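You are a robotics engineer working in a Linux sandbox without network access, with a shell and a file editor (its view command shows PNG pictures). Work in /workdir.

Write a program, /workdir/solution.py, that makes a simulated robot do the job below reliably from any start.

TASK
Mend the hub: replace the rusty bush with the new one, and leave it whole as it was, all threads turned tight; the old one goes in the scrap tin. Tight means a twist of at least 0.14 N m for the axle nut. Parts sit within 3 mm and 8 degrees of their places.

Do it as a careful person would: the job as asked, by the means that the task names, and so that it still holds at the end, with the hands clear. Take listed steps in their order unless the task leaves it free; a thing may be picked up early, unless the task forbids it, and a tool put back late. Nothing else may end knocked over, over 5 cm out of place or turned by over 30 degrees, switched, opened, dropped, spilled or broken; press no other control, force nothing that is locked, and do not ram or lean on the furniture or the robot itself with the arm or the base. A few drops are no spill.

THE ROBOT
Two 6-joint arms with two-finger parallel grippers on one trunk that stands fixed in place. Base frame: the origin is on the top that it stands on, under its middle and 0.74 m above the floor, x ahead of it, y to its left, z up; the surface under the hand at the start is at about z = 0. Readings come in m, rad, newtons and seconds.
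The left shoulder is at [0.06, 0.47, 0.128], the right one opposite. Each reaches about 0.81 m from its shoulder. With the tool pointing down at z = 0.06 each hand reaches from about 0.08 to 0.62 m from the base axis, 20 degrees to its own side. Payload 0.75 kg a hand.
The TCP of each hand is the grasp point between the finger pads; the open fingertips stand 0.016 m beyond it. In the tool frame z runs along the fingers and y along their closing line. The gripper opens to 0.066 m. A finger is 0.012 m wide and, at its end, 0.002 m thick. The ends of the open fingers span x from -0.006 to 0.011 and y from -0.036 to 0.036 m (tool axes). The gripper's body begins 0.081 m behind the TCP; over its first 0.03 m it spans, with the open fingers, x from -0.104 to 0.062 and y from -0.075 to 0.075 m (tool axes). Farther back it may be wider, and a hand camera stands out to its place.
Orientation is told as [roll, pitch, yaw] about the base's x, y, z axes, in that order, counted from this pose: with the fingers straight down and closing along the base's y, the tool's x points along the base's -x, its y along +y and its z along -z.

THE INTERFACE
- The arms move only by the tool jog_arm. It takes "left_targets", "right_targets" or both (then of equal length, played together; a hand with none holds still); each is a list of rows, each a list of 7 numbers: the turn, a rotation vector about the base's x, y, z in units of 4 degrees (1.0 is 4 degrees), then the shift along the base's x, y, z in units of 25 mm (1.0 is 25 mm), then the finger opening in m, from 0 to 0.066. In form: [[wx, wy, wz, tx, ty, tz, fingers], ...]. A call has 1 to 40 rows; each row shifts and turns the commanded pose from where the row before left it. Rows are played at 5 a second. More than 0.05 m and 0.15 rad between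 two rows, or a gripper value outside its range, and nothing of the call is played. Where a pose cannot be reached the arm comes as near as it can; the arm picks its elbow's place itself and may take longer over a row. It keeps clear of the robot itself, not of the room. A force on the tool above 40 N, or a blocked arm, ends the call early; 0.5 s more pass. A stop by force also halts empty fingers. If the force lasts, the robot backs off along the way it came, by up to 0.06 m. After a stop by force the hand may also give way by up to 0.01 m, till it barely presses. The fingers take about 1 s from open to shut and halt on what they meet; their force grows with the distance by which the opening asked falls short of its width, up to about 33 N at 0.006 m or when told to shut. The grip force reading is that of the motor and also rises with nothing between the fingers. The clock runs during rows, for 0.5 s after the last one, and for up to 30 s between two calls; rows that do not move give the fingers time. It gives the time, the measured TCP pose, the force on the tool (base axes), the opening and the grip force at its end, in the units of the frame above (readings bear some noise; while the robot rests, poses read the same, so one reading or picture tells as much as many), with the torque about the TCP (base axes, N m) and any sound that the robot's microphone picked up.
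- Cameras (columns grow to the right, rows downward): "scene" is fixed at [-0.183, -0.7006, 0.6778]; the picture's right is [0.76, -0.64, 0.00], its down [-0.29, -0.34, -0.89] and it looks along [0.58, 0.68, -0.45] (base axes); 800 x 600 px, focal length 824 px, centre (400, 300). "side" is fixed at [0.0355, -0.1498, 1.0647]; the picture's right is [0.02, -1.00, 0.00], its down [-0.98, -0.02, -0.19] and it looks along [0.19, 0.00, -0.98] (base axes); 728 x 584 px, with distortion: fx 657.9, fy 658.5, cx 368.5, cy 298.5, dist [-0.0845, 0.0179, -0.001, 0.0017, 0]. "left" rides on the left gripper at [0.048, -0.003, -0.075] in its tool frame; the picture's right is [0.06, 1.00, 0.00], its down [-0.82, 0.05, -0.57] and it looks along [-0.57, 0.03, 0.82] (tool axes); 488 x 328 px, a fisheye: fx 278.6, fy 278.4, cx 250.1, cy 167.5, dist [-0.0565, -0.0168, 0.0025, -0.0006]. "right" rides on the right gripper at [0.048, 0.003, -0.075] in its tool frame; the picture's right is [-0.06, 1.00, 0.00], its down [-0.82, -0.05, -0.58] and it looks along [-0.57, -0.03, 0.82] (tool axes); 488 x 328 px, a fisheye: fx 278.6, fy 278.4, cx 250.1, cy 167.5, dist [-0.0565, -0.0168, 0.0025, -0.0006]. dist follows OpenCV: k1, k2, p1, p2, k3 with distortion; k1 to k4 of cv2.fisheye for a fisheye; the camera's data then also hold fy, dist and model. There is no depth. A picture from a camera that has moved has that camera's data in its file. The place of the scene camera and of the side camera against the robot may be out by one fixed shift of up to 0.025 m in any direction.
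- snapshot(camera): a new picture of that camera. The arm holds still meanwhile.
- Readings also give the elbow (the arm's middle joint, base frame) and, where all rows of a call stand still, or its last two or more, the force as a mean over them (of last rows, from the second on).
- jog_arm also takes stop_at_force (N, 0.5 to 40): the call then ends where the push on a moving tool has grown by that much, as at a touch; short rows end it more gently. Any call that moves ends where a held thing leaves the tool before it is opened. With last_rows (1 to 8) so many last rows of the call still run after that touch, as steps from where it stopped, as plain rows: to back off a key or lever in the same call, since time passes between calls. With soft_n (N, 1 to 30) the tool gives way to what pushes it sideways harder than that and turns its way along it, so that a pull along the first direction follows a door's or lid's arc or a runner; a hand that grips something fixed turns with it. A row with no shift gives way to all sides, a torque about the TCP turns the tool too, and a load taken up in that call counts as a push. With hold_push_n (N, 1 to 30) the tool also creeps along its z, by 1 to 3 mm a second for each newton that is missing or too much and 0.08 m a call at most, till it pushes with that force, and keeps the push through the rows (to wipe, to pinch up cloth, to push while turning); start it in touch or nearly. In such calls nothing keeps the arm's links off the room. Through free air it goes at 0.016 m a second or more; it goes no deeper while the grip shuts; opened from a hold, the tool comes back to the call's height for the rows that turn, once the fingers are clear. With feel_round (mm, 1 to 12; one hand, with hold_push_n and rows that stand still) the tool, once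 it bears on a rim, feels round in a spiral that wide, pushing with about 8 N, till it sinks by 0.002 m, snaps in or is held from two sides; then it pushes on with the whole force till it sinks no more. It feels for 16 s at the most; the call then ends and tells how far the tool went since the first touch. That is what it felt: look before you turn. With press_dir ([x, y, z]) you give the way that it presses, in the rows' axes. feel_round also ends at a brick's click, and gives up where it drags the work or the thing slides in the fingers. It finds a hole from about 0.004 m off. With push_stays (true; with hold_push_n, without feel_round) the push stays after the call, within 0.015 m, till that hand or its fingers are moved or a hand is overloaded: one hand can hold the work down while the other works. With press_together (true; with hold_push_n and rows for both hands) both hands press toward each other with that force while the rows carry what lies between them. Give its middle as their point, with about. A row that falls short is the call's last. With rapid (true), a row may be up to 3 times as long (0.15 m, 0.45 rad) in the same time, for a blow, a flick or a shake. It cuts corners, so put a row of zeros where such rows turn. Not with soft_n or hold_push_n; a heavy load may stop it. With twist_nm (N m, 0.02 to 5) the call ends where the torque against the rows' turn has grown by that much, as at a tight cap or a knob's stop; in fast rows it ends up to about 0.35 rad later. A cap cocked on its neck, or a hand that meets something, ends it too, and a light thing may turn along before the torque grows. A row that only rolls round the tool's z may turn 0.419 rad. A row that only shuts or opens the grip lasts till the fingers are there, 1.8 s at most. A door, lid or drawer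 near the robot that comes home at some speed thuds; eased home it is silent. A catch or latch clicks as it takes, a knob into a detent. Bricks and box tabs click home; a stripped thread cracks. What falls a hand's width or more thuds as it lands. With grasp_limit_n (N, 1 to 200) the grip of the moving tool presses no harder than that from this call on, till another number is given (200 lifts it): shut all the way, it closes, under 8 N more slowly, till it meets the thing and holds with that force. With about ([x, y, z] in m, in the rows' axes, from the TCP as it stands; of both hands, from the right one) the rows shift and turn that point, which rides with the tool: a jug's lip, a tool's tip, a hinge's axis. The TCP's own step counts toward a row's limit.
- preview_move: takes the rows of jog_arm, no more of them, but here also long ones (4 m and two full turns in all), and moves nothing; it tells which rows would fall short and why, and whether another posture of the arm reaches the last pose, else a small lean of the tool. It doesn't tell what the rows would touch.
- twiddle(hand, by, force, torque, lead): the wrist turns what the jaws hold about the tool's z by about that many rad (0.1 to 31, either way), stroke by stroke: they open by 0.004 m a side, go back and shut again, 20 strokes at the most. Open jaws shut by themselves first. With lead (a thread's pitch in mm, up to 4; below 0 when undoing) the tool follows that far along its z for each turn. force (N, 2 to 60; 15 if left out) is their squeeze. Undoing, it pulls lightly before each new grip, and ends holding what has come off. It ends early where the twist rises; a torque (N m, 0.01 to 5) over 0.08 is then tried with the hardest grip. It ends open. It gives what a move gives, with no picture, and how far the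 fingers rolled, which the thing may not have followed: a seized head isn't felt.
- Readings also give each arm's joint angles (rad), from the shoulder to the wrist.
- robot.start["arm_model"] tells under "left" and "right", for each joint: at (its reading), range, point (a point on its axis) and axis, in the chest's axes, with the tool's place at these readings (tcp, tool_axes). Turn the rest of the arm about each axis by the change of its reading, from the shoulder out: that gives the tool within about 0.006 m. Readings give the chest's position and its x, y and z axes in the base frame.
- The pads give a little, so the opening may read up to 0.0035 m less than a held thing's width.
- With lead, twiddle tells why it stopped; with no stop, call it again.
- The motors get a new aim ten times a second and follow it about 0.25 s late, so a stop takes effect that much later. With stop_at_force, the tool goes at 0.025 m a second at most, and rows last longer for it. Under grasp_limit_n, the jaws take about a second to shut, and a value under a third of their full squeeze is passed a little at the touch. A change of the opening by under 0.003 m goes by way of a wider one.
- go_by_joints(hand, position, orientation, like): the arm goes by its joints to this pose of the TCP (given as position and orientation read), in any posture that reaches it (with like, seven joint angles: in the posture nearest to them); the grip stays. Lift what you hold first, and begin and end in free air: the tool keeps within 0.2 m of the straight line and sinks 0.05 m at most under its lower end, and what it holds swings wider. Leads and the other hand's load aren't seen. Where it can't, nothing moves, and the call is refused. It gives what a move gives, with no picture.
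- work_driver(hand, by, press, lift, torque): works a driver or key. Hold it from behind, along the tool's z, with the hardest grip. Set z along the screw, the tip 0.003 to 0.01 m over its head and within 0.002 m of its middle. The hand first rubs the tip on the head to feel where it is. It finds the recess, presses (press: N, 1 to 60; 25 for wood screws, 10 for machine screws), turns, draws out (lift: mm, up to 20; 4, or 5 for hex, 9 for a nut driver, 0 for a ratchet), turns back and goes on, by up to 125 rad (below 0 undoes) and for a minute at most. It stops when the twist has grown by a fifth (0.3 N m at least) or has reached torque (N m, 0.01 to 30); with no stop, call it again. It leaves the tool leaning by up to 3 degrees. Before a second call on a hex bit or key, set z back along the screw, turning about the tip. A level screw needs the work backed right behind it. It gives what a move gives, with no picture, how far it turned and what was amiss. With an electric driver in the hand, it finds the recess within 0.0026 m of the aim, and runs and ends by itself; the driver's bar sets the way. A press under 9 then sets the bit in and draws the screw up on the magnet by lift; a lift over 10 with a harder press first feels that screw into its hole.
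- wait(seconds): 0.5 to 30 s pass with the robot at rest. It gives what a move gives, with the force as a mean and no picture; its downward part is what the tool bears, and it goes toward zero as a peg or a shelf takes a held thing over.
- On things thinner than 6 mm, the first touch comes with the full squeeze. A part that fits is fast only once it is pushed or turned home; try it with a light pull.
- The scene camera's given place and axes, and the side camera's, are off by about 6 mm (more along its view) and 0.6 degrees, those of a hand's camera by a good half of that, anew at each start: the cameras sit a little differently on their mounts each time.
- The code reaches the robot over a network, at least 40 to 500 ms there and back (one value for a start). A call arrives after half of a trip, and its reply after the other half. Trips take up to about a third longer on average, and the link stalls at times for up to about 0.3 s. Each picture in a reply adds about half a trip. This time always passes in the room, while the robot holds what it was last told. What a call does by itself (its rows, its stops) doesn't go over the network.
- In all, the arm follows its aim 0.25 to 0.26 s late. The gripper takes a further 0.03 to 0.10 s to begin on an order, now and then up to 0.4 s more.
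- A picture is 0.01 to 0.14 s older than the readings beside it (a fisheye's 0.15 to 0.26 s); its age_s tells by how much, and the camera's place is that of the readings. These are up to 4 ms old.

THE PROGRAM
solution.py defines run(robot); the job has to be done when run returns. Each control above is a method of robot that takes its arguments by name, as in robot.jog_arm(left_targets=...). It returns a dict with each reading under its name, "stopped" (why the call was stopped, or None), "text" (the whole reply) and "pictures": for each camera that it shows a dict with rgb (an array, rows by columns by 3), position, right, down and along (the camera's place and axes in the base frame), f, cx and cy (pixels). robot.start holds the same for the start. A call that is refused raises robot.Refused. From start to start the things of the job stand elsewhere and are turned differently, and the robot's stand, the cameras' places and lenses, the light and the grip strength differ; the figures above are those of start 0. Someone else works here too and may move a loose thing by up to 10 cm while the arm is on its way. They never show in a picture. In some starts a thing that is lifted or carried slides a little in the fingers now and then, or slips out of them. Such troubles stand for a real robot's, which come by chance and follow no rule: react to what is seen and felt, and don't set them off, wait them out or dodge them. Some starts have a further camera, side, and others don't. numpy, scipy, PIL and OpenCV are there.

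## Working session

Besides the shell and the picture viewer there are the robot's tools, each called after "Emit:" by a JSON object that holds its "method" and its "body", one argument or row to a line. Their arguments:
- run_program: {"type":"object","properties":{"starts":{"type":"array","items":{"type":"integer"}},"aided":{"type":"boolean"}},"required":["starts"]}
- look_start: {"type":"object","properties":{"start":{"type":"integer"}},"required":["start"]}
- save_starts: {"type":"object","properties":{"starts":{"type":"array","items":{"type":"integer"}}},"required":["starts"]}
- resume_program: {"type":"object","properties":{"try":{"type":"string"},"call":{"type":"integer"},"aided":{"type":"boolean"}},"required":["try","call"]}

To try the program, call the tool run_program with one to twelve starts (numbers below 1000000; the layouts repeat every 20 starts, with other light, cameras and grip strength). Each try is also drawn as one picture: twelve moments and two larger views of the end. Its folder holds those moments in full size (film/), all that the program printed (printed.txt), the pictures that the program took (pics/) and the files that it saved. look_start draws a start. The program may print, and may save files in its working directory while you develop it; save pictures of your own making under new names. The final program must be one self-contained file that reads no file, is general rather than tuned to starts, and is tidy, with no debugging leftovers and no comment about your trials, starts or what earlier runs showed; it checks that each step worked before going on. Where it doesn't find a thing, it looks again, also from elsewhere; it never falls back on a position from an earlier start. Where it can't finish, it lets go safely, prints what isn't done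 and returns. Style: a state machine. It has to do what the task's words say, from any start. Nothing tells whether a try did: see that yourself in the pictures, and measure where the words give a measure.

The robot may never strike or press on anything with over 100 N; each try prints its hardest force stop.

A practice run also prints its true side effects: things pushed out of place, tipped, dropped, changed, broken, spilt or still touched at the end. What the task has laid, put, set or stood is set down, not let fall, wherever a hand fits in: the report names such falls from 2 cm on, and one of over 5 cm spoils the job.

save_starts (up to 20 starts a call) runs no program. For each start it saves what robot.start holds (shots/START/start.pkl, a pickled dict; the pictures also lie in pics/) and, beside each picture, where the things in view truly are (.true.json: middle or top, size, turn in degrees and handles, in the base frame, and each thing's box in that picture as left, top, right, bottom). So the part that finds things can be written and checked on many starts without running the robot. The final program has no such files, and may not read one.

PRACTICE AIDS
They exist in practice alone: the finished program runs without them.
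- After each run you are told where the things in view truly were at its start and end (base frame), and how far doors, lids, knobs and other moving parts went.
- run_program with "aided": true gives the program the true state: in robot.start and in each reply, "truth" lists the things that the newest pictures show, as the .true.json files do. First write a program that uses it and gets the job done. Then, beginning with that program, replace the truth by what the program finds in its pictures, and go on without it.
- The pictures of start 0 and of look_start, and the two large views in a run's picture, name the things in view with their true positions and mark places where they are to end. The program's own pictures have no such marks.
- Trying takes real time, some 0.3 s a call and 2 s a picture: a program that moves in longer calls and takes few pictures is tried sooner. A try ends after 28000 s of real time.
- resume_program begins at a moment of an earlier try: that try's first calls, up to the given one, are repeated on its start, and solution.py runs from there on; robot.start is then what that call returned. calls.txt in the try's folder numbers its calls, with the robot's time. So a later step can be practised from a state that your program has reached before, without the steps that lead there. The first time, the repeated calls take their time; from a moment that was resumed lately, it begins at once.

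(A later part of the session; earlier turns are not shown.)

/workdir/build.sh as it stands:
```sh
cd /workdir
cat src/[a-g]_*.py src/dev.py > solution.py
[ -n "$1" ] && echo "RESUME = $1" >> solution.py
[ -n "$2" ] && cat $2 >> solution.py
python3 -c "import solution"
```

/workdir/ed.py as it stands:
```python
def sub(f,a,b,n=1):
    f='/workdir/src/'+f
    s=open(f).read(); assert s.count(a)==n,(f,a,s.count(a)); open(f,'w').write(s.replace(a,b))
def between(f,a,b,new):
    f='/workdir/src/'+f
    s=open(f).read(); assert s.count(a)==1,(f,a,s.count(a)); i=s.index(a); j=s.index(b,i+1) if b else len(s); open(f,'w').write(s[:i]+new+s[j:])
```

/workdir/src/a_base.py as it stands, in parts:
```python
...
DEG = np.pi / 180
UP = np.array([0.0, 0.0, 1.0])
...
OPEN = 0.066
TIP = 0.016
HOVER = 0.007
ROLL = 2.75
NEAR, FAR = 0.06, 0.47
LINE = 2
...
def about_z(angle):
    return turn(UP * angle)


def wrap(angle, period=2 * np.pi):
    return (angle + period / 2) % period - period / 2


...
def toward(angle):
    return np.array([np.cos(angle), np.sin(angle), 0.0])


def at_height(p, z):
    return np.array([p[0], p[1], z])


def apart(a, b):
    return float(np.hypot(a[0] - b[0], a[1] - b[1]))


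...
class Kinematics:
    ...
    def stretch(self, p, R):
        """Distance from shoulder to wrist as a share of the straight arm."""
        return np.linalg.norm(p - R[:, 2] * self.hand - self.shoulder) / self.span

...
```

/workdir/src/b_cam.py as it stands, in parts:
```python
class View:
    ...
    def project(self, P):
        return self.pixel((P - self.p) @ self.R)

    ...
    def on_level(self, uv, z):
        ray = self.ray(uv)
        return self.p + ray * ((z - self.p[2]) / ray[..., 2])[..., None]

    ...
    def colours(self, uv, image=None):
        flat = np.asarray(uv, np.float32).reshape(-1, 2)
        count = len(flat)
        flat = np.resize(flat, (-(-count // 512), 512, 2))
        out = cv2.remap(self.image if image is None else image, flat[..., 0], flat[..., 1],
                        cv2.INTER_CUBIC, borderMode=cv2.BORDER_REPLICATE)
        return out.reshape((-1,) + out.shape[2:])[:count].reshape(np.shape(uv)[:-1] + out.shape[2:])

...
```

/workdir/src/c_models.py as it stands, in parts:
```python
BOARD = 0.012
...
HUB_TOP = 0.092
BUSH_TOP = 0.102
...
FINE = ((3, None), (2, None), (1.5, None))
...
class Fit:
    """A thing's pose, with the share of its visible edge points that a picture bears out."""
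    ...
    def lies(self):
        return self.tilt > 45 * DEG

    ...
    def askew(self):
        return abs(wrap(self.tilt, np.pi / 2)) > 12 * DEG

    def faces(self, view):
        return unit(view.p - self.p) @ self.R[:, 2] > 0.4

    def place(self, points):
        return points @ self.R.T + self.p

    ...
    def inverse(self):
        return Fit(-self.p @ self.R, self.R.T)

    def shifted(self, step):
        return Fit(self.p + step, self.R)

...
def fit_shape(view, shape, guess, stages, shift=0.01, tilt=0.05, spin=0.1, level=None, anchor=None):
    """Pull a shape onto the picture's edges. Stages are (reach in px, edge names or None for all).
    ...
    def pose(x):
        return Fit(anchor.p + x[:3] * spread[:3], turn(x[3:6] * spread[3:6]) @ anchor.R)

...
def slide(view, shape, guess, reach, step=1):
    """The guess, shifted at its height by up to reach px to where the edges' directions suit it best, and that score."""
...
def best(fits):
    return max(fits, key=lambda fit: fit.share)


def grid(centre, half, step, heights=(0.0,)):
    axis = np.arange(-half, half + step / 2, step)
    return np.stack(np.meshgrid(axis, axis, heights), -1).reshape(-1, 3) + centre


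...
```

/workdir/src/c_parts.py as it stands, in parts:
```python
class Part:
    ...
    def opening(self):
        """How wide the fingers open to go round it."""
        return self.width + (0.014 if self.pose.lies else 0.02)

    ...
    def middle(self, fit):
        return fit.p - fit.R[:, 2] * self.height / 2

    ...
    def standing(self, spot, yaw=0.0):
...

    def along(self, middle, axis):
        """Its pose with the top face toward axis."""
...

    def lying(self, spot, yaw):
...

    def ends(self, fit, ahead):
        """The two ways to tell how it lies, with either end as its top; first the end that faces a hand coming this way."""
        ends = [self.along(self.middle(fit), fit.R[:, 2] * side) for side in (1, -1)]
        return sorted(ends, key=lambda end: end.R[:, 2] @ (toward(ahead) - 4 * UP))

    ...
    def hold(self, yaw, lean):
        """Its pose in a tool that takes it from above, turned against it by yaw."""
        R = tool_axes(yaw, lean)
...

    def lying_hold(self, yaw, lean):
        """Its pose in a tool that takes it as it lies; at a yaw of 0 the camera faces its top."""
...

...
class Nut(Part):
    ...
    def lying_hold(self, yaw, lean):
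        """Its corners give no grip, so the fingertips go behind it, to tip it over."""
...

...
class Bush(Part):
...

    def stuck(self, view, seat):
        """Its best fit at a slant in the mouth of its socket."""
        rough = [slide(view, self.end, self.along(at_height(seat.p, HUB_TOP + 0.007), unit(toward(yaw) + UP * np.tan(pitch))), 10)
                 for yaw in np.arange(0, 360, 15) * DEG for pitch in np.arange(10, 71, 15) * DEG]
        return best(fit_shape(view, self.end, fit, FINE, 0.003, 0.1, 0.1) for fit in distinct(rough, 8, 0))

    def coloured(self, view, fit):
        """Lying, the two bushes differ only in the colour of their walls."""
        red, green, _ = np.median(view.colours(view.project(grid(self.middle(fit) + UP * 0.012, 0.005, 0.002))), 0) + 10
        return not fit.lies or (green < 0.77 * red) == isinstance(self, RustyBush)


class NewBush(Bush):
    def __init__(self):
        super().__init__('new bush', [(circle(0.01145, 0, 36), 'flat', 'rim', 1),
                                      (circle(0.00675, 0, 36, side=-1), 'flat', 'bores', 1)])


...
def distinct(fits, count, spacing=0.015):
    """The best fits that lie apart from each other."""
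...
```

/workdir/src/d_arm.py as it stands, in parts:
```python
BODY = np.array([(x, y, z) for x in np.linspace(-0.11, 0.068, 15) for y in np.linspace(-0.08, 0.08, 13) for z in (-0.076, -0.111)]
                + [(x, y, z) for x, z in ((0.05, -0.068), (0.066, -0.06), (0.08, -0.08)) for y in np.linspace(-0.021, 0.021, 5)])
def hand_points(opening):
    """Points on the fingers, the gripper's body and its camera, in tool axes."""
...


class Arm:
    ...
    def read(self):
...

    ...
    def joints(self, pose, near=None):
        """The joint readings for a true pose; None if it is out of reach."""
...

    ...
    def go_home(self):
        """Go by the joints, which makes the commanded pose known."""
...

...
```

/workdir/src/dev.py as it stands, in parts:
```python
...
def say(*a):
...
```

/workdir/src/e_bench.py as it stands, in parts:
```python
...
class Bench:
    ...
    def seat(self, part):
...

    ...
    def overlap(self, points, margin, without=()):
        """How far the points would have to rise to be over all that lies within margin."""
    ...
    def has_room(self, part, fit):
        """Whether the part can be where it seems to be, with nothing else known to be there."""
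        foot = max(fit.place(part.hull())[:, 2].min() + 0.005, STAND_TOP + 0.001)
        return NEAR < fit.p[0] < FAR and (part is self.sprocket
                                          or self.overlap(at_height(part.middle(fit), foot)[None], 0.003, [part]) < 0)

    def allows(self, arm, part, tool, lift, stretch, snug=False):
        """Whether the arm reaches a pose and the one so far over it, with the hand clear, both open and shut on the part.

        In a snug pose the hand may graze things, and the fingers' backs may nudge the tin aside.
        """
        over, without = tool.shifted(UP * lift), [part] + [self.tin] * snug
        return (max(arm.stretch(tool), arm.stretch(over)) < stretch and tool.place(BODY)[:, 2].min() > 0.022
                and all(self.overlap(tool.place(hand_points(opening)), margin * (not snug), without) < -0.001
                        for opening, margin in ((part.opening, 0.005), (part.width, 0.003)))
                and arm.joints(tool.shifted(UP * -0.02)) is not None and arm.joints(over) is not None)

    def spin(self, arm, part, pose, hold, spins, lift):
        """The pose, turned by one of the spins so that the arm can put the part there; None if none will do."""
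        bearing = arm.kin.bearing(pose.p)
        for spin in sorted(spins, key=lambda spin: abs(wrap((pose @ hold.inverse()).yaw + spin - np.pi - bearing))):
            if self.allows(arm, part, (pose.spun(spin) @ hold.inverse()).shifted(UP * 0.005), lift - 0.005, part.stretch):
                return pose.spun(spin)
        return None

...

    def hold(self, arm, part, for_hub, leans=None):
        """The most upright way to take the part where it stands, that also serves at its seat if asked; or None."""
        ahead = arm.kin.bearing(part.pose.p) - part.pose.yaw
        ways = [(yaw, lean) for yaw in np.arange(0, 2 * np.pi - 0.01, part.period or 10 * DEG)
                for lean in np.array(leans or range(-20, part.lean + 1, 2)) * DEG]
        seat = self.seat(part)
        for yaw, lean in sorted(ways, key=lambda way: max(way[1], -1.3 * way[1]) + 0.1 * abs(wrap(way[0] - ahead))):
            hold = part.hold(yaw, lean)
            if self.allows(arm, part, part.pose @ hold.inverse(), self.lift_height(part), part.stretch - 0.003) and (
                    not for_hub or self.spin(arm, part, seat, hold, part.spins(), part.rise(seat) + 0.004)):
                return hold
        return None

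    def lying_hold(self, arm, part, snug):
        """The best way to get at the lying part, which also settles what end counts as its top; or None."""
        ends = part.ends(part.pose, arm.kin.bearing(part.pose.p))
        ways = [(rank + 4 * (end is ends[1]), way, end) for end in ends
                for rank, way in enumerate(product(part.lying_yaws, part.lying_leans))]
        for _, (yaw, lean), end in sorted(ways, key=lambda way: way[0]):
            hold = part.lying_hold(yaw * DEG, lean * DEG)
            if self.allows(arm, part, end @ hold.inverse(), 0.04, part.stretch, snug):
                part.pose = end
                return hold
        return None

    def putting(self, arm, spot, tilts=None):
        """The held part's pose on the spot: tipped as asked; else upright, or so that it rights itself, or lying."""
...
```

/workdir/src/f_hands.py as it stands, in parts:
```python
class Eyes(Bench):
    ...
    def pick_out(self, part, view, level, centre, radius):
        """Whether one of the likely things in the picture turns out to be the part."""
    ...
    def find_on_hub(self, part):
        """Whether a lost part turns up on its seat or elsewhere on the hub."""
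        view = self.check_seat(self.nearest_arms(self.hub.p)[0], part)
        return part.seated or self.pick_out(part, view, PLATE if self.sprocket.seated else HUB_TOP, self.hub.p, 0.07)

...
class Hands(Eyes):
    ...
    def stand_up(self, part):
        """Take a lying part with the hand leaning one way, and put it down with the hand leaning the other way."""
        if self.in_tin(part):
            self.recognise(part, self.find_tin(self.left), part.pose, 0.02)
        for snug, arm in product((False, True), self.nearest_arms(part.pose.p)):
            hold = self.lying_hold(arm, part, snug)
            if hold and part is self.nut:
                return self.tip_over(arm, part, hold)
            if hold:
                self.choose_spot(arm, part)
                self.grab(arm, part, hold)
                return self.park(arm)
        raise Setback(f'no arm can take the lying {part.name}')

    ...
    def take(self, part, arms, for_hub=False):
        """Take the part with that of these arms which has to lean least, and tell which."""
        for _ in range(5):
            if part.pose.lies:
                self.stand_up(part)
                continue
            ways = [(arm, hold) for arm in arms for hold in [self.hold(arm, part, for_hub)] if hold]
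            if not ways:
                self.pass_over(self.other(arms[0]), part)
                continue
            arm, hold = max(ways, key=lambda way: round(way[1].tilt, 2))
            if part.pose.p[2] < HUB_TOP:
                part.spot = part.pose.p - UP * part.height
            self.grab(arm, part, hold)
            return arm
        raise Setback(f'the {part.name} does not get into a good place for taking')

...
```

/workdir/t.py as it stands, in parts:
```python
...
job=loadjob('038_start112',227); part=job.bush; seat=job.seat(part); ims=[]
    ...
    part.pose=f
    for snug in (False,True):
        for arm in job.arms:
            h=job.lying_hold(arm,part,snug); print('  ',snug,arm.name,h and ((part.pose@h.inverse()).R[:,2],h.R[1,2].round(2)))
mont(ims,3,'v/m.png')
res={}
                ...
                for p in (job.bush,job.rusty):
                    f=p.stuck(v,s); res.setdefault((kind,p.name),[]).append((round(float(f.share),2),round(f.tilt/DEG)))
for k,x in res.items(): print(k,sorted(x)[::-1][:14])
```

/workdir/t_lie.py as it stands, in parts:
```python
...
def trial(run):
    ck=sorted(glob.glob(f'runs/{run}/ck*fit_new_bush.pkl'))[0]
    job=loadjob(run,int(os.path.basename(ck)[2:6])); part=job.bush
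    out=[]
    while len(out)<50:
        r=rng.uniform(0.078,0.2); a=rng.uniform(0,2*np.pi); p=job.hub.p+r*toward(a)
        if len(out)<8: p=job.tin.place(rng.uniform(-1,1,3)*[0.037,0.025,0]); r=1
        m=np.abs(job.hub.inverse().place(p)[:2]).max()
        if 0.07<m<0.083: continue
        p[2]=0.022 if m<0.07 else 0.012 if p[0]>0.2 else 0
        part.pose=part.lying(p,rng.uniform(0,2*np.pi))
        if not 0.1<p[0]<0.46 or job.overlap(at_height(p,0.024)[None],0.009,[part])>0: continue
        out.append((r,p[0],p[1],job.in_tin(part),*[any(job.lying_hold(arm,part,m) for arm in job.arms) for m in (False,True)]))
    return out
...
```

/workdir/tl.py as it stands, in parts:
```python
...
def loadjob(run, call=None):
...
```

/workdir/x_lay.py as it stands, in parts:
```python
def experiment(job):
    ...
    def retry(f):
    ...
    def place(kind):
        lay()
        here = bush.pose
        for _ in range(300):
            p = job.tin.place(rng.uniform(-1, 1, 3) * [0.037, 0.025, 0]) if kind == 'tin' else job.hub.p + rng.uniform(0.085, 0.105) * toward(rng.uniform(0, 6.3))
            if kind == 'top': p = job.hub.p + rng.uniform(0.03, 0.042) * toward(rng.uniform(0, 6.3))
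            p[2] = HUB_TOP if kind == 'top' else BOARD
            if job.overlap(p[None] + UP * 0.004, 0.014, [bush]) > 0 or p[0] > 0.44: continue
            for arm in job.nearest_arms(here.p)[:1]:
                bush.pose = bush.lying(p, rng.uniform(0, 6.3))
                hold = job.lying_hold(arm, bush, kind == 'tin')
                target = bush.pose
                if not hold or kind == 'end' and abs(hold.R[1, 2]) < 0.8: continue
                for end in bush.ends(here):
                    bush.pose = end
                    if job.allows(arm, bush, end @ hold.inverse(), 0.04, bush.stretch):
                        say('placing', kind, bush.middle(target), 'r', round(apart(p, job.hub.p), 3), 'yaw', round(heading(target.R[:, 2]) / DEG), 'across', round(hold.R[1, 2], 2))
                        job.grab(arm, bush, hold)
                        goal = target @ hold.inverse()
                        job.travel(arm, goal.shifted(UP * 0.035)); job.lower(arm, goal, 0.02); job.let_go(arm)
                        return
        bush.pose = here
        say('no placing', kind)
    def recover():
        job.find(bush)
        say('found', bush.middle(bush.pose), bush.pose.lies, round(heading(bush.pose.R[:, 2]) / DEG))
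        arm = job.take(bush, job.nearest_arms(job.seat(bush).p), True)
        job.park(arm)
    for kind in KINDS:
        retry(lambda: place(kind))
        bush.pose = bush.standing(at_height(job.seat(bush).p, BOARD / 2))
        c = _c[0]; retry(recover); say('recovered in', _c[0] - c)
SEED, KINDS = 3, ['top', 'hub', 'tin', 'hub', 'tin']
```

View /workdir/v/m.png

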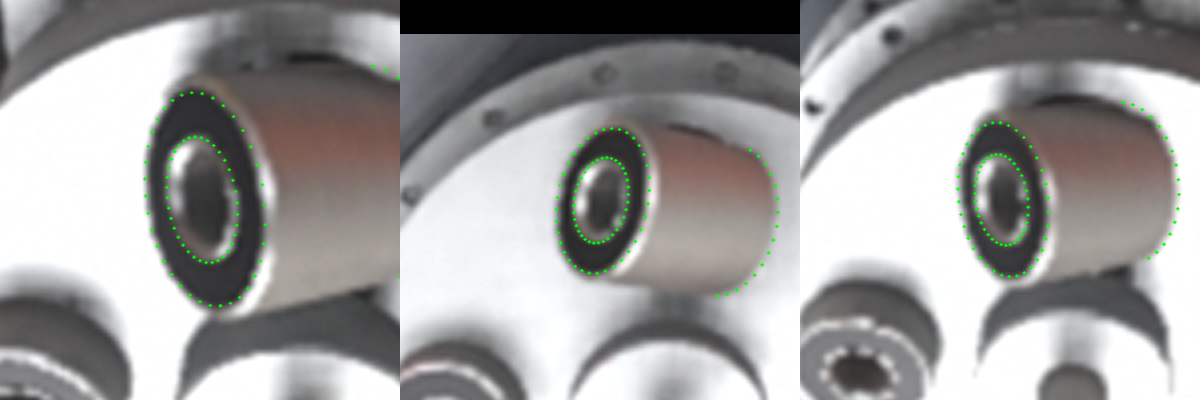

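```bash
cd /workdir && cat > e.py <<'EOF'
from ed import *
sub('c_parts.py','(toward(ahead) - 4 * UP)','toward(ahead)')
sub('c_models.py','return self.tilt > 45 * DEG','return self.tilt > 65 * DEG')
sub('c_models.py','return abs(wrap(self.tilt, np.pi / 2)) > 12 * DEG','return 30 * DEG < self.tilt <= 65 * DEG')
between('c_parts.py','''    def stuck(self''','''class NewBush''','''    def stuck(self, view, seat):
        """Its pose if the picture shows it askew in the mouth of its socket."""
        rough = [slide(view, self.end, self.along(at_height(seat.p, HUB_TOP + 0.004), toward(yaw) * np.sin(tilt) + UP * np.cos(tilt)), 10)
                 for yaw in np.arange(0, 360, 15) * DEG for tilt in (40 * DEG, 55 * DEG)]
        fit = best(fit_shape(view, self.end, fit, FINE, 0.003, 0.1, 0.1) for fit in distinct([fit for fit in rough if fit.faces(view)], 6, 0))
        note('stuck', round(fit.share, 2), round(fit.tilt / DEG))
        return fit if fit.askew and fit.faces(view) and fit.share > 0.72 else None

    def coloured(self, view, fit):
        """Lying, the two bushes differ only in the colour of their walls."""
        red, green, _ = view.colours(view.project(grid(self.middle(fit) + UP * 0.012, 0.006, 0.002))).T + 10
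        return not fit.lies or (np.percentile(green / red, 75) < 0.8) == isinstance(self, RustyBush)


''')
sub('e_bench.py','''        return NEAR < fit.p[0] < FAR and (part is self.sprocket
''','''        return NEAR < fit.p[0] < FAR and (part is self.sprocket or fit.askew
''')
sub('f_hands.py','''        return part.seated or self.pick_out(''','''        stuck = isinstance(part, Bush) and part.stuck(view, self.seat(part))
        if stuck:
            part.pose, part.seated = stuck, False
        return stuck or part.seated or self.pick_out(''')
sub('f_hands.py','''            hold = self.lying_hold(arm, part, snug)
''','''            hold = self.lying_hold(arm, part, snug) if part.pose.lies else self.hold(arm, part, False, range(-54, 27, 4))
''')
sub('f_hands.py','''            if part.pose.lies:
                self.stand_up(part)''','''            if part.pose.lies or part.pose.askew:
                self.stand_up(part)''')
EOF
python3 e.py; python3 - <<'EOF'
s=open('/workdir/t.py').read()
s=s.replace("""    for snug in (False,True):
        for arm in job.arms:
            h=job.lying_hold(arm,part,snug); print('  ',snug,arm.name,h and ((part.pose@h.inverse()).R[:,2],h.R[1,2].round(2)))
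""","""for yaw in np.arange(0,360,30)*DEG:
    part.pose=Fit(at_height(seat.p,0)+about_z(yaw)@(f.p-at_height(seat.p,0)),about_z(yaw)@f.R); o=[]
    for arm in job.arms:
        h=job.hold(arm,part,False,range(-54,27,4)); 
        if h:
            arm.part,arm.hold=part,h
            try: pt=round(job.putting(arm,np.array([0.25,0.3*arm.side,0.006])).tilt/DEG)
            except Setback: pt=None
            arm.part=None
        o.append(h and (round(180-h.tilt/DEG),round(180-(part.pose@h.inverse()).tilt/DEG),pt))
    print(round(yaw/DEG),o)
note=lambda *a:0
""").replace("(round(float(f.share),2),round(f.tilt/DEG)))","(round(float(f.share),2),round(f.tilt/DEG)) if f else (0,0))")
open('/workdir/t.py','w').write(s)
EOF
python3 t.py
```

```text
   # stuck 0.89 53
67 0.89 [0.3364 0.0813 0.0945] [-0.7538 -0.2688  0.5996] 53 0.0955350399017334 True True
   # stuck 0.96 53
68 0.96 [0.337  0.0823 0.094 ] [-0.7413 -0.2972  0.6017] 53 0.11976432800292969 True True
   # stuck 0.94 53
70 0.94 [0.335  0.0811 0.0927] [-0.7509 -0.2566  0.6085] 53 0.11942243576049805 True True
0 [None, None]
30 [None, None]
60 [None, None]
90 [None, None]
120 [None, None]
150 [None, None]
180 [None, None]
210 [None, None]
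240 [(42, 11, 0), None]
270 [(42, 11, 0), None]
300 [(46, 7, 8), None]
330 [(46, 7, 8), None]
   # stuck 0.4 37
   # stuck 0.6 36
   # stuck 0.72 35
   # stuck 0.56 34
   # stuck 0.35 38
   # stuck 0.58 35
   # stuck 0.47 32
   # stuck 0.59 41
   # stuck 0.38 42
   # stuck 0.51 36
   # stuck 0.83 42
   # stuck 0.55 48
   # stuck 0.41 44
   # stuck 0.63 42
   # stuck 0.72 57
   # stuck 0.67 43
   # stuck 0.43 40
   # stuck 0.59 37
   # stuck 0.67 29
   # stuck 0.6 40
   # stuck 0.44 36
   # stuck 0.52 35
   # stuck 0.51 30
   # stuck 0.57 40
   # stuck 0.46 36
   # stuck 0.59 47
   # stuck 0.4 44
   # stuck 0.53 36
   # stuck 0.39 38
   # stuck 0.54 35
   # stuck 0.45 35
   # stuck 0.54 38
   # stuck 0.43 35
   # stuck 0.68 33
   # stuck 0.42 40
   # stuck 0.53 33
   # stuck 0.38 43
   # stuck 0.57 47
   # stuck 0.77 47
   # stuck 0.44 39
   # stuck 0.39 38
   # stuck 0.65 37
   # stuck 0.41 37
   # stuck 0.75 39
   # stuck 0.39 35
   # stuck 0.56 42
   # stuck 0.84 46
   # stuck 0.52 38
   # stuck 0.41 36
   # stuck 0.72 43
   # stuck 0.88 42
   # stuck 0.58 47
   # stuck 0.36 35
   # stuck 0.59 44
   # stuck 0.8 41
   # stuck 0.69 35
   # stuck 0.44 39
   # stuck 0.59 39
   # stuck 0.6 30
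   # stuck 0.62 42
   # stuck 0.47 36
   # stuck 0.63 47
   # stuck 0.55 40
   # stuck 0.64 35
   # stuck 0.36 41
   # stuck 0.62 42
   # stuck 0.41 46
   # stuck 0.6 40
   # stuck 0.45 34
   # stuck 0.58 41
   # stuck 0.38 40
   # stuck 0.57 38
   # stuck 0.5 30
   # stuck 0.5 38
   # stuck 0.43 35
   # stuck 0.58 34
   # stuck 0.5 39
   # stuck 0.59 40
   # stuck 0.48 33
   # stuck 0.55 38
   # stuck 0.52 29
   # stuck 0.53 38
   # stuck 0.42 39
   # stuck 0.67 40
   # stuck 0.87 36
   # stuck 0.62 45
   # stuck 0.38 40
   # stuck 0.64 45
   # stuck 0.42 35
   # stuck 0.57 44
   # stuck 0.34 38
   # stuck 0.52 36
   # stuck 0.49 22
   # stuck 0.49 40
('rusty seated', 'new bush') [(0, 0), (0, 0), (0, 0), (0, 0), (0, 0), (0, 0), (0, 0), (0, 0), (0, 0), (0, 0), (0, 0), (0, 0), (0, 0), (0, 0)]
('rusty seated', 'rusty bush') [(0, 0), (0, 0), (0, 0), (0, 0), (0, 0), (0, 0), (0, 0), (0, 0), (0, 0), (0, 0), (0, 0), (0, 0), (0, 0), (0, 0)]
('new seated', 'new bush') [(0.88, 42), (0.87, 36), (0.84, 46), (0.83, 42), (0.8, 41), (0.77, 47), (0.72, 57), (0.72, 35), (0, 0), (0, 0), (0, 0), (0, 0), (0, 0), (0, 0)]
('new seated', 'rusty bush') [(0.75, 39), (0, 0), (0, 0), (0, 0), (0, 0), (0, 0), (0, 0), (0, 0), (0, 0), (0, 0), (0, 0), (0, 0), (0, 0), (0, 0)]
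('empty', 'new bush') [(0, 0)]
('empty', 'rusty bush') [(0, 0)]
```

```bash
cd /workdir && cat > e.py <<'EOF'
from ed import *
between('c_parts.py','''    def stuck(self''','''    def coloured(self, view, fit):
        """Lying''','''    def stuck(self, view, seat):
        """Its pose if the picture shows it askew in the mouth of its socket."""
        axes = [toward(yaw) * np.sin(tilt) + UP * np.cos(tilt) for yaw in np.arange(0, 360, 15) * DEG for tilt in (0.7, 0.95)]
        rough = [self.along(at_height(seat.p, HUB_TOP + 0.004), axis) for axis in axes]
        rough = distinct([slide(view, self.end, fit, 10) for fit in rough if fit.faces(view)], 6, 0)
        fit = best(fit_shape(view, self.end, fit, FINE, 0.003, 0.1, 0.1) for fit in rough)
        note('stuck', round(fit.share, 2), round(fit.tilt / DEG))
        aside = apart(view.on_level(view.project(fit.p), BUSH_TOP), seat.p)
        return fit if fit.askew and fit.faces(view) and fit.share > 0.72 and aside > 0.005 else None

''')
sub('c_parts.py','(0.014 if self.pose.lies else 0.02)','(0.008 if self.pose.askew else 0.014 if self.pose.lies else 0.02)')
sub('e_bench.py','for_hub, leans=None):','for_hub, leans=None, snug=False):')
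sub('e_bench.py','part.stretch - 0.003) and (','part.stretch - 0.003, snug) and (')
sub('f_hands.py','range(-54, 27, 4))','range(-54, 27, 4), snug)')
EOF
python3 e.py; sed -i 's/h=job.hold(arm,part,False,range(-54,27,4)); /h=job.hold(arm,part,False,range(-54,27,4)) or job.hold(arm,part,False,range(-54,27,4),True)/' t.py;  python3 t.py | grep -v "# stuck"
```

```text
67 0.89 [0.3364 0.0813 0.0945] [-0.7569 -0.2637  0.598 ] 53 0.08475255966186523 True True
68 0.97 [0.337  0.0823 0.0944] [-0.7385 -0.2868  0.6102] 52 0.10070300102233887 True True
70 0.93 [0.335  0.081  0.0926] [-0.7541 -0.2553  0.6052] 53 0.085357666015625 True True
0 [(50, 4, 8), None]
30 [None, None]
60 [None, None]
90 [(50, 4, 8), None]
120 [None, None]
150 [None, None]
180 [None, None]
210 [None, None]
240 [(50, 4, 8), None]
270 [(50, 4, 8), None]
300 [(50, 4, 8), None]
330 [(50, 4, 8), None]
('rusty seated', 'new bush') [(0, 0), (0, 0), (0, 0), (0, 0), (0, 0), (0, 0), (0, 0), (0, 0), (0, 0), (0, 0), (0, 0), (0, 0), (0, 0), (0, 0)]
('rusty seated', 'rusty bush') [(0, 0), (0, 0), (0, 0), (0, 0), (0, 0), (0, 0), (0, 0), (0, 0), (0, 0), (0, 0), (0, 0), (0, 0), (0, 0), (0, 0)]
('new seated', 'new bush') [(0, 0), (0, 0), (0, 0), (0, 0), (0, 0), (0, 0), (0, 0), (0, 0), (0, 0), (0, 0), (0, 0), (0, 0), (0, 0), (0, 0)]
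('new seated', 'rusty bush') [(0, 0), (0, 0), (0, 0), (0, 0), (0, 0), (0, 0), (0, 0), (0, 0), (0, 0), (0, 0), (0, 0), (0, 0), (0, 0), (0, 0)]
('empty', 'new bush') [(0, 0)]
('empty', 'rusty bush') [(0, 0)]
```

```bash
cd /workdir && cat > e.py <<'EOF'
from ed import *
between('e_bench.py','''    def allows(self''','''    def spin''','''    def allows(self, arm, part, tool, lift, stretch, margin=MARGIN):
        """Whether the arm reaches a pose and the one so far over it, with the hand clear, both open and shut on the part.

        With no margin the hand may graze things, and the fingers' backs may nudge the tin aside.
        """
        over, without = tool.shifted(UP * lift), [part] + [self.tin] * (margin <= 0)
        return (max(arm.stretch(tool), arm.stretch(over)) < stretch and tool.place(BODY)[:, 2].min() > 0.022
                and all(self.overlap(tool.place(hand_points(opening)), min(margin, most), without) < -0.001
                        for opening, most in ((part.opening, MARGIN), (part.width, 0.003)))
                and arm.joints(tool.shifted(UP * -0.02)) is not None and arm.joints(over) is not None)

''')
sub('a_base.py','HOVER = 0.007\n','HOVER = 0.007\nMARGIN = 0.005\n')
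sub('e_bench.py','leans=None, snug=False):','leans=None, margin=MARGIN):')
sub('e_bench.py','part.stretch - 0.003, snug)','part.stretch - 0.003, margin)')
sub('e_bench.py','def lying_hold(self, arm, part, snug):','def lying_hold(self, arm, part, margin):')
sub('e_bench.py','0.04, part.stretch, snug):','0.04, part.stretch, margin):')
sub('f_hands.py','for snug, arm in product((False, True), ','for margin, arm in product((MARGIN, 0, -0.003), ')
sub('f_hands.py','self.lying_hold(arm, part, snug)','self.lying_hold(arm, part, margin)')
sub('f_hands.py','range(-54, 27, 4), snug)','range(-54, 27, 4), margin)')
EOF
python3 e.py; sed -i 's/range(-54,27,4),True)/range(-54,27,4),0) or job.hold(arm,part,False,range(-54,27,4),-0.003)/' t.py;  python3 t.py | grep -v "# stuck" | head -15; sed -i 's/for m in (False,True)/for m in (0.005,0,-0.003)/' t_lie.py; python3 t_lie.py 038_start113 038_start108 038_start104 038_start119; grep -n "call\|resum" runs/042_start112/calls.txt | head -3; grep -n "lowered \[0.6" -A3 runs/042_start112/trace.txt | cut -c1-100; tail -3 runs/042_start112/calls.txt | cut -c1-200
```

```text
67 0.89 [0.3364 0.0813 0.0945] [-0.7569 -0.2637  0.598 ] 53 0.11619234085083008 True True
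68 0.97 [0.337  0.0823 0.0944] [-0.7385 -0.2868  0.6102] 52 0.12509846687316895 True True
70 0.93 [0.335  0.081  0.0926] [-0.7541 -0.2553  0.6052] 53 0.11347365379333496 True True
0 [(50, 4, 8), None]
30 [None, None]
60 [None, None]
90 [(50, 4, 8), None]
120 [None, None]
150 [None, None]
180 [None, None]
210 [(26, 27, 0), None]
240 [(50, 4, 8), None]
270 [(50, 4, 8), None]
300 [(50, 4, 8), None]
330 [(50, 4, 8), None]
tin 39 [0.03 0.72 0.87]
r 0-0.1 29 [0.76 0.93 0.93]
r 0.1-0.12 23 [0.96 0.96 0.96]
r 0.12-0.15 41 [1. 1. 1.]
r 0.15-0.3 68 [0.97 1.   1.  ]
x>.4 51 [0.9  0.94 0.96]
x<.16 4 [1. 1. 1.]
88:   # lowered [0.6 1.6 1.1] [ 1.1 -0.4 -0.2]
89-296 667 r [318.4  81.9 115. ] [  1.5 -38.5   7.1] F [ 4 11  1] Tz -0.15 gap 41.7    
90-297 669 r [317.8  81.6 141.1] [  1.1 -38.    7. ] F [-1 -6 -4] Tz 0.16 gap 41.7    
91-298 678 r [ 279.7 -401.2  250.8] [-0.3 -0.2  0. ] F [-2  0  0] Tz -0.03 gap 41.7    
450 1085.7 s jog_arm
451 1085.8 s snapshot
452 1088.9 s jog_arm
```

```bash
cd /workdir && python3 - <<'EOF'
s=open('/workdir/x_lay.py').read()
s=s.replace("    for kind in KINDS:","""    for arm in job.arms: arm.opening = OPEN; arm.go_home()
    bush.pose = bush.standing(at_height(job.seat(bush).p, BOARD / 2)); retry(recover); say('recovered')
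    for kind in KINDS:""")
s=s.replace("bush.ends(here)","bush.ends(here, 0)").replace("job.lying_hold(arm, bush, kind == 'tin')","job.lying_hold(arm, bush, 0 if kind == 'tin' else MARGIN)")
s=s[:s.index('SEED, KINDS')]+"SEED, KINDS = 3, ['hub', 'tin', 'hub', 'tin']\n"
open('/workdir/x_lay.py','w').write(s)
EOF
./build.sh "('038_start112',227)" x_lay.py
```

```text
(no output)
```

Emit:
{"method": "resume_program", "body": {
  "try": "042_start112",
  "call": 298
}}

```text
start 112: the program ran to its end; ended at 2755 s after 1036 calls; force stops 1, the hardest at 40 N; side effects: none; picture: runs/043_start112/film.png
truly, at the start (base frame, m): rear wheel hub middle [0.36, 0.05, 0.083], turned -96.0 degrees; bush middle [0.383, 0.022, 0.09], turned -96.0 degrees; bush middle [0.243, -0.029, 0.024], turned 34.0 degrees; bush middle [0.331, 0.027, 0.09], turned -96.0 degrees; gold sprocket middle [0.36, 0.05, 0.105], turned -96.0 degrees; axle spacer middle [0.36, 0.05, 0.132], turned -96.0 degrees; axle nut middle [0.36, 0.05, 0.144], turned -96.0 degrees; tin top [0.372, 0.198, 0.016], turned -92.0 degrees; scrap tin middle [0.372, 0.198, 0.027], turned -92.0 degrees; brake pad carton middle [0.285, -0.48, 0.011], turned -90.0 degrees; fork seal carton middle [0.368, -0.48, 0.01], turned -90.0 degrees; spark plug carton middle [0.215, -0.48, 0.012], turned -90.0 degrees; green flat box left back ear middle [0.264, -0.59, 0.002], turned to 0.0 degrees (shut 90.0, open 0.0); grey job board middle [0.334, 0.014, 0.01], turned -92.0 degrees; green flat box left lid wing middle [0.368, -0.6, 0.002], turned to 0.0 degrees (shut 90.0, open 0.0); green flat box left side middle [0.158, -0.589, 0.002], turned to 0.0 degrees (shut 90.0, open 0.0)
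truly, at the end (base frame, m): rear wheel hub middle [0.36, 0.05, 0.083], turned -96.0 degrees; bush middle [0.384, 0.021, 0.09], turned -96.0 degrees; bush middle [0.389, 0.073, 0.09], turned -96.0 degrees; bush middle [0.331, 0.425, 0.012], turned -115.0 degrees; bush middle [0.332, 0.026, 0.09], turned -96.0 degrees; gold sprocket middle [0.317, -0.187, 0.033], turned -109.0 degrees; axle spacer middle [0.32, 0.361, 0.007], turned -57.0 degrees; axle nut middle [0.264, 0.25, 0.018], turned 132.0 degrees; rusty bush middle [0.356, 0.191, 0.028], turned -77.0 degrees; tin top [0.355, 0.191, 0.016], turned -92.0 degrees; orange t-shirt middle [0.462, 0.445, 0.035], its own corners (two of the hem, then the upper outer ends) [[0.553, 0.456, 0.002], [0.449, 0.429, 0.002], [0.537, 0.578, 0.012], [0.53, 0.388, 0.001]], the middle of its top edge [0.347, 0.48, 0.004], 12% lying open; scrap tin middle [0.355, 0.191, 0.027], turned -92.0 degrees; brake pad carton middle [0.285, -0.48, 0.011], turned -90.0 degrees; spark plug carton middle [0.215, -0.48, 0.012], turned -90.0 degrees; fork seal carton middle [0.368, -0.48, 0.01], turned -90.0 degrees; green flat box left back ear middle [0.264, -0.59, 0.002], turned to 0.0 degrees (shut 90.0, open 0.0)
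truly, parts that move: green flat box left back ear turns from 90 (shut) to 0 (open) degrees: 0 at the start, 0 to 0 on the way, 0 at the end; green flat box left lid wing turns from 90 (shut) to 0 (open) degrees: 0 at the start, 0 to 0 on the way, 0 at the end; green flat box left side turns from 90 (shut) to 0 (open) degrees: 0 at the start, 0 to 0 on the way, 0 at the end
[233] found [0.336  0.0828 0.0926] False -159
[289] recovered
[323] placing hub [0.2664 0.0451 0.025 ] r 0.093 yaw 155 across 0.0
[367] found [0.2674 0.037  0.0193] True 155
[420] recovered in 68
[455] placing tin [0.3552 0.1697 0.025 ] r 0.114 yaw 33 across 0.97
[495] found [0.3478 0.1674 0.0238] True 17
[508] setback the left arm was stopped
[512] found [0.3528 0.1632 0.0234] True -164
[602] recovered in 121
[629] setback the left arm cannot reach [0.167 0.23  0.014]
[684] placing hub [0.2819 0.1194 0.025 ] r 0.1 yaw 137 across 0.0
[726] found [0.2792 0.1145 0.0201] True 140
[780] recovered in 66
[814] placing tin [0.3487 0.2298 0.025 ] r 0.174 yaw -66 across 0.0
[855] found [0.3444 0.2232 0.0241] True 115
[1013] setback the new bush does not get into a good place for taking
[1016] found [0.1737 0.201  0.0059] True 109
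[1171] setback the new bush does not get into a good place for taking
[1174] found [0.3275 0.4289 0.0042] True 170
[1263] recovered in 420
```

```bash
cd /workdir && awk '/found \[0.3444/{f=1} f' runs/043_start112/trace.txt | sed 's/array//g; s/  */ /g' | grep -B1 "# lift\|# lowered\|# spot\|# recog\|# in hand" | grep -v "^--\|snap\|# lift" | cut -c1-110 | awk '!/^[0-9]/ || prev ~ /in hand|recog/ {print} {prev=$0}' | head -90
```

```text
 # tin [0.3543 0.1935 0.04 ] 82
 # recognise new bush 0.93 [-0. -1.4 -1.5] [0. 0. 1.]
 # spot new bush [0.1697 0.2327 0.006 ]
 # recognise new bush 0.67 [-1.5 2.1 3.1] [-0.6 -0.3 -0.4]
869 2032 l [343. 223.1 44.2] [ 0.4 -5.1 115.3] F [ 0 0 -2] Tz -0.02 gap 24.9 
 # in hand new bush 0.97 [-0.5 1.1 1.2] [-0.1 -0.1 0.5]
 # in hand new bush 0.9 [-0. 0.1 -0. ] [0. 0. 0.]
885 2064 l [170.7 211.9 22. ] [ 1.6 -5.1 -70.5] F [ 1 -3 0] Tz 0.08 gap 24.9 
 # lowered [-1.6 -1.2 -7.4] [ 0.4 -1.5 -0. ]
 # recognise new bush 0.78 [ 1.1 -0.6 -1.6] [0.9 0.3 0.4]
 # spot new bush [0.3017 0.4457 0.006 ]
 # recognise new bush 0.8 [0.2 0.4 0.9] [ 1.2 0.4 -0.2]
896 2086 l [170.4 213.5 29.6] [ 0.4 -17.8 -69.7] F [ 0 3 -4] Tz 0.03 gap 24.8 
 # in hand new bush 0.82 [0.2 0. 0. ] [0. 0. 0.]
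 # in hand new bush 0.92 [ 0. -0. 0.] [0. 0. 0.]
914 2119 l [320.5 429.1 19.4] [ 0. -19.8 -10.1] F [ 0 -1 2] Tz -0.07 gap 24.6 
 # lowered [11.1 -3. -9. ] [-0.3 -1.9 0.1]
 # recognise new bush 0.84 [-0.9 -2.2 0.8] [0.2 1.4 1.7]
 # spot new bush [0.1697 0.2327 0.006 ]
 # recognise new bush 0.86 [ 0.3 -0.2 0. ] [ 0.2 1.4 -0.3]
927 2144 l [319.2 426.6 31.2] [ -0.1 -17.9 -8.4] F [1 0 0] Tz -0.03 gap 24.6 
 # in hand new bush 0.9 [ 0.3 -0.1 0.3] [0. 0. 0.]
 # in hand new bush 0.72 [-0. 0. -0.] [0. 0. 0.]
944 2174 l [171.3 210.6 24.2] [ 0.1 -19.6 -69.6] F [1 0 4] Tz 0.05 gap 24.6 
 # lowered [-0.6 -3.8 -4. ] [-1.7 -0.9 0.2]
 # recognise new bush 0.76 [-0.4 -3.1 -4.1] [1.1 0.4 2.8]
 # spot new bush [0.3017 0.4457 0.006 ]
 # recognise new bush 0.84 [ 0. -0.4 -0.1] [ 1.1 0.5 -0.2]
 # recognise new bush 0.81 [ 0.3 -0.2 0.1] [ 1.2 0.5 -0.2]
 # recognise new bush 0.83 [-0.3 0.4 0.5] [1.3 0.5 0.3]
960 2204 l [170.7 205.7 32.2] [ -0.3 -18.7 -66.6] F [ 1 -1 -1] Tz 0.04 gap 24.5 
 # in hand new bush 0.8 [ 0.2 -0.1 0.2] [0. 0. 0.]
 # in hand new bush 0.9 [ 0.1 -0. 0.1] [0. 0. 0.]
977 2236 l [322.2 430.4 23.8] [ 0.4 -20.2 -9.2] F [ 0 -2 2] Tz -0.03 gap 24.3 
 # lowered [13.2 -1.9 -5.6] [ 0.1 -1.9 0.6]
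 # recognise new bush 0.9 [ 2.2 3.5 -2.8] [0.2 1.3 0.7]
 # spot new bush [0.1697 0.2327 0.006 ]
 # recognise new bush 0.93 [-0.2 0.1 0.1] [ 0.2 1.3 -0.3]
 # recognise new bush 0.88 [ 0.1 -0.1 0.2] [0.2 1.4 0.2]
 # recognise new bush 0.85 [-0.1 -0.1 0.3] [ 0.2 1.4 -0.1]
993 2264 l [324.5 435.6 30.7] [ 0.5 -17.4 -8.5] F [ 1 0 -2] Tz -0.06 gap 24.6 
 # in hand new bush 0.93 [0.3 0.1 0.2] [0. 0. 0.]
 # in hand new bush 0.74 [-0. 0. -0.] [0. 0. 0.]
1010 2295 l [171.1 211. 24.5] [ 0.4 -19.5 -70. ] F [ 2 -4 2] Tz -0.03 gap 24.6 
 # lowered [-0.6 -3.4 -4.3] [-1.8 -1.1 0.3]
 # recognise new bush 0.72 [ 0.5 -1.3 -3.5] [1. 0.4 1.3]
 # recognise new bush 0.81 [ 0.2 -3.3 -5.5] [-0.7 -0.3 -2.1]
 # spot new bush [0.3017 0.4457 0.006 ]
 # recognise new bush 0.81 [0.3 2.6 4.4] [1.3 0.5 1.5]
 # recognise new bush 0.8 [-0.3 0.3 0.9] [1.1 0.4 0.1]
1026 2326 l [171.4 210.6 31.1] [ 0.4 -14. -68.8] F [ 0 2 -2] Tz 0.03 gap 25.0 
 # in hand new bush 0.82 [-0. -0. 0.] [0. 0. 0.]
 # in hand new bush 0.85 [0. 0. 0.] [0. 0. 0.]
1043 2356 l [319.8 429.2 22.1] [ -0.1 -15.7 -9.3] F [0 0 2] Tz -0.07 gap 25.0 
 # lowered [11.5 -3.2 -7.1] [-0.3 -1.8 0.5]
 # recognise new bush 0.86 [-0.1 0.6 -1.8] [0.2 1.4 0.4]
 # spot new bush [0.1697 0.2327 0.006 ]
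 # recognise new bush 0.83 [ 0.2 -0.2 -0.1] [0.2 1.5 0. ]
 # recognise new bush 0.84 [-0.2 -0. 0.9] [0.2 1.3 0.1]
 # recognise new bush 0.84 [-0.2 -0.1 0.7] [0.2 1.2 0.2]
1059 2385 l [320.7 429. 31.6] [ 0.2 -13.2 -8.6] F [ 0 1 -1] Tz 0.03 gap 24.9 
 # in hand new bush 0.93 [0.3 0.1 0.2] [0. 0. 0.]
 # in hand new bush 0.85 [-0. 0. -0.] [0. 0. 0.]
1077 2417 l [169.3 209.4 22.7] [ 0.3 -15.1 -69.7] F [ 2 -4 1] Tz 0.04 gap 25.0 
 # lowered [-3. -3.8 -6.7] [-1.6 -0.9 0.3]
 # recognise new bush 0.81 [-1.7 0.1 -1.7] [1.2 0.5 0.7]
 # spot new bush [0.3017 0.4457 0.006 ]
 # recognise new bush 0.84 [ 0. -0.2 0.1] [ 1.4 0.5 -0.1]
1088 2440 l [166.1 210.5 34. ] [ -0.2 -18.2 -68.4] F [-1 4 -1] Tz -0.03 gap 24.6 
 # in hand new bush 0.77 [ 0.1 -0.4 0.4] [0. 0. 0.]
 # in hand new bush 0.89 [ 0.1 -0. 0.1] [0. 0. 0.]
1105 2472 l [317.1 430.4 25.2] [ 0.1 -19.7 -9. ] F [-4 1 0] Tz 0.06 gap 24.6 
 # lowered [ 9.5 -2.2 -5.1] [-0. -1.6 0.8]
 # recognise new bush 0.89 [-1. -7.5 -3.5] [ 0.2 1.1 -0.6]
 # spot new bush [0.1697 0.2387 0.006 ]
 # recognise new bush 0.85 [ 0.2 -0.1 0.3] [0.3 1.5 0.5]
 # recognise new bush 0.86 [0.2 0.3 0.1] [ 0.2 1.4 -0.2]
 # recognise new bush 0.84 [-0.1 -0.2 0.1] [0.2 1.5 0.1]
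1121 2501 l [317.7 423.4 31.2] [ 0.3 -17.6 -9.1] F [-3 2 -3] Tz 0.05 gap 24.8 
 # in hand new bush 0.92 [0.4 0. 0.4] [0. 0. 0.]
 # in hand new bush 0.82 [-0. -0. -0.] [0. 0. 0.]
1138 2530 l [170.5 217.3 24. ] [ 0.3 -19. -69.7] F [1 2 0] Tz 0.03 gap 24.5 
 # lowered [-1.2 -3.2 -4.5] [-1.5 -1. 0.2]
 # recognise new bush 0.76 [ 0.2 0.6 -4.2] [1.1 0.4 0.6]
 # spot new bush [0.3017 0.4457 0.006 ]
 # recognise new bush 0.8 [-0.3 0.1 0.8] [ 1.1 0.4 -0. ]
1150 2555 l [169.9 218.2 31.8] [ -0. -18.3 -68.8] F [ 0 -1 -2] Tz -0.04 gap 24.9 
 # in hand new bush 0.77 [ 0. -0.1 0.1] [0. 0. 0.]
 # in hand new bush 0.93 [ 0. -0. 0.] [0. 0. 0.]
1168 2588 l [319.6 430.4 21.6] [ 0.2 -20.2 -9.8] F [-4 -1 0] Tz -0.04 gap 24.9 
```

```bash
cd /workdir && cat > t.py <<'EOF'
from tl import *
job=loadjob('038_start112',227); part=job.bush; arm=job.left; job.hub=job.tin=None
for p in job.parts: p.pose=None
print(arm.kin.low,arm.kin.high)
for d in np.arange(0.2,0.6,0.03):
    row=[]
    for rel in (0,15,30,45,60,75,90,-30,-60):
        p=at_height(arm.kin.shoulder,0.006)+d*toward(-0.6)
        part.pose=part.lying(p,-0.6+rel*DEG); h=job.lying_hold(arm,part,MARGIN)
        if not h: row.append('   --   '); continue
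        t=part.pose@h.inverse(); arm.part,arm.hold=part,h
        try: pt=round(job.putting(arm,p).tilt/DEG)
        except Setback: pt=-1
        arm.part=None
        row.append(f"{round(180-t.tilt/DEG):3d}{'e' if abs(h.R[1,2])>.5 else ' '}/{pt:3d}")
    print(f'{d:.2f}',' '.join(row))
EOF
python3 t.py
```

```text
[-2.8843 -1.6451  0.3957 -2.8843  0.3    -2.8843] [2.8843 1.0517 2.9367 2.8843 2.0291 2.8843]
0.20  18 / 90  26 / 24  34 / 16  38 / 16  38 / 16  38 / 16  38 / 16  30 / 24  38 / 16
0.23  18 / 90  34 / 16  38 / 16  38 / 16  38 / 16  38 / 16  38 / 16  38 / 16  38 / 16
0.26  18 / 90  38 / 16  38 / 16  38 / 16  38 / 16  38 / 16  38 / 16  38 / 16  38 / 16
0.29  18 / 90  38 / 16  38 / 16  38 / 16  38 / 16  38 / 16  38 / 16  38 / 16  38 / 16
0.32  18 / 90  38 / 16  38 / 16  38 / 16  38 / 16  38 / 16  38 / 16  38 / 16  38 / 16
0.35  18 / 90  22 / 30  38 / 16  38 / 16  38 / 16  38 / 16  38 / 16  38 / 16  38 / 16
0.38  22 / 30  22 / 30  38 / 16  38 / 16  38 / 16  38 / 16  38 / 16  38 / 16  38 / 16
0.41  22 / 30  26 / 24  38 / 16  38 / 16  38 / 16  38 / 16  38 / 16  38 / 16  38 / 16
0.44  26 / 24  26 / 24  38 / 16  38 / 16  38 / 16  38 / 16  38 / 16  38 / 16  38 / 16
0.47  26 / 24  30 / 24  38 / 16  38 / 16  38 / 16  38 / 16  38 / 16  38 / 16  38 / 16
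0.50  26 / 24  30 / 24  38 / 16  38 / 16  38 / 16  38 / 16  38 / 16  38 / 16  38 / 16
0.53  30 / 24  34 / 16  38 / 16  38 / 16  38 / 16  38 / 16  38 / 16  38 / 16  38 / 16
0.56  34 / 16  38 / 16  38 / 16  38 / 16  38 / 16  38 / 16  18 / 90  38 / 16  38 / 16
0.59  34 / 16  38 / 16  38 / 16  38 / 16  38 / 16  38 / 16  34e/ -1  38 / 16  38 / 16
```

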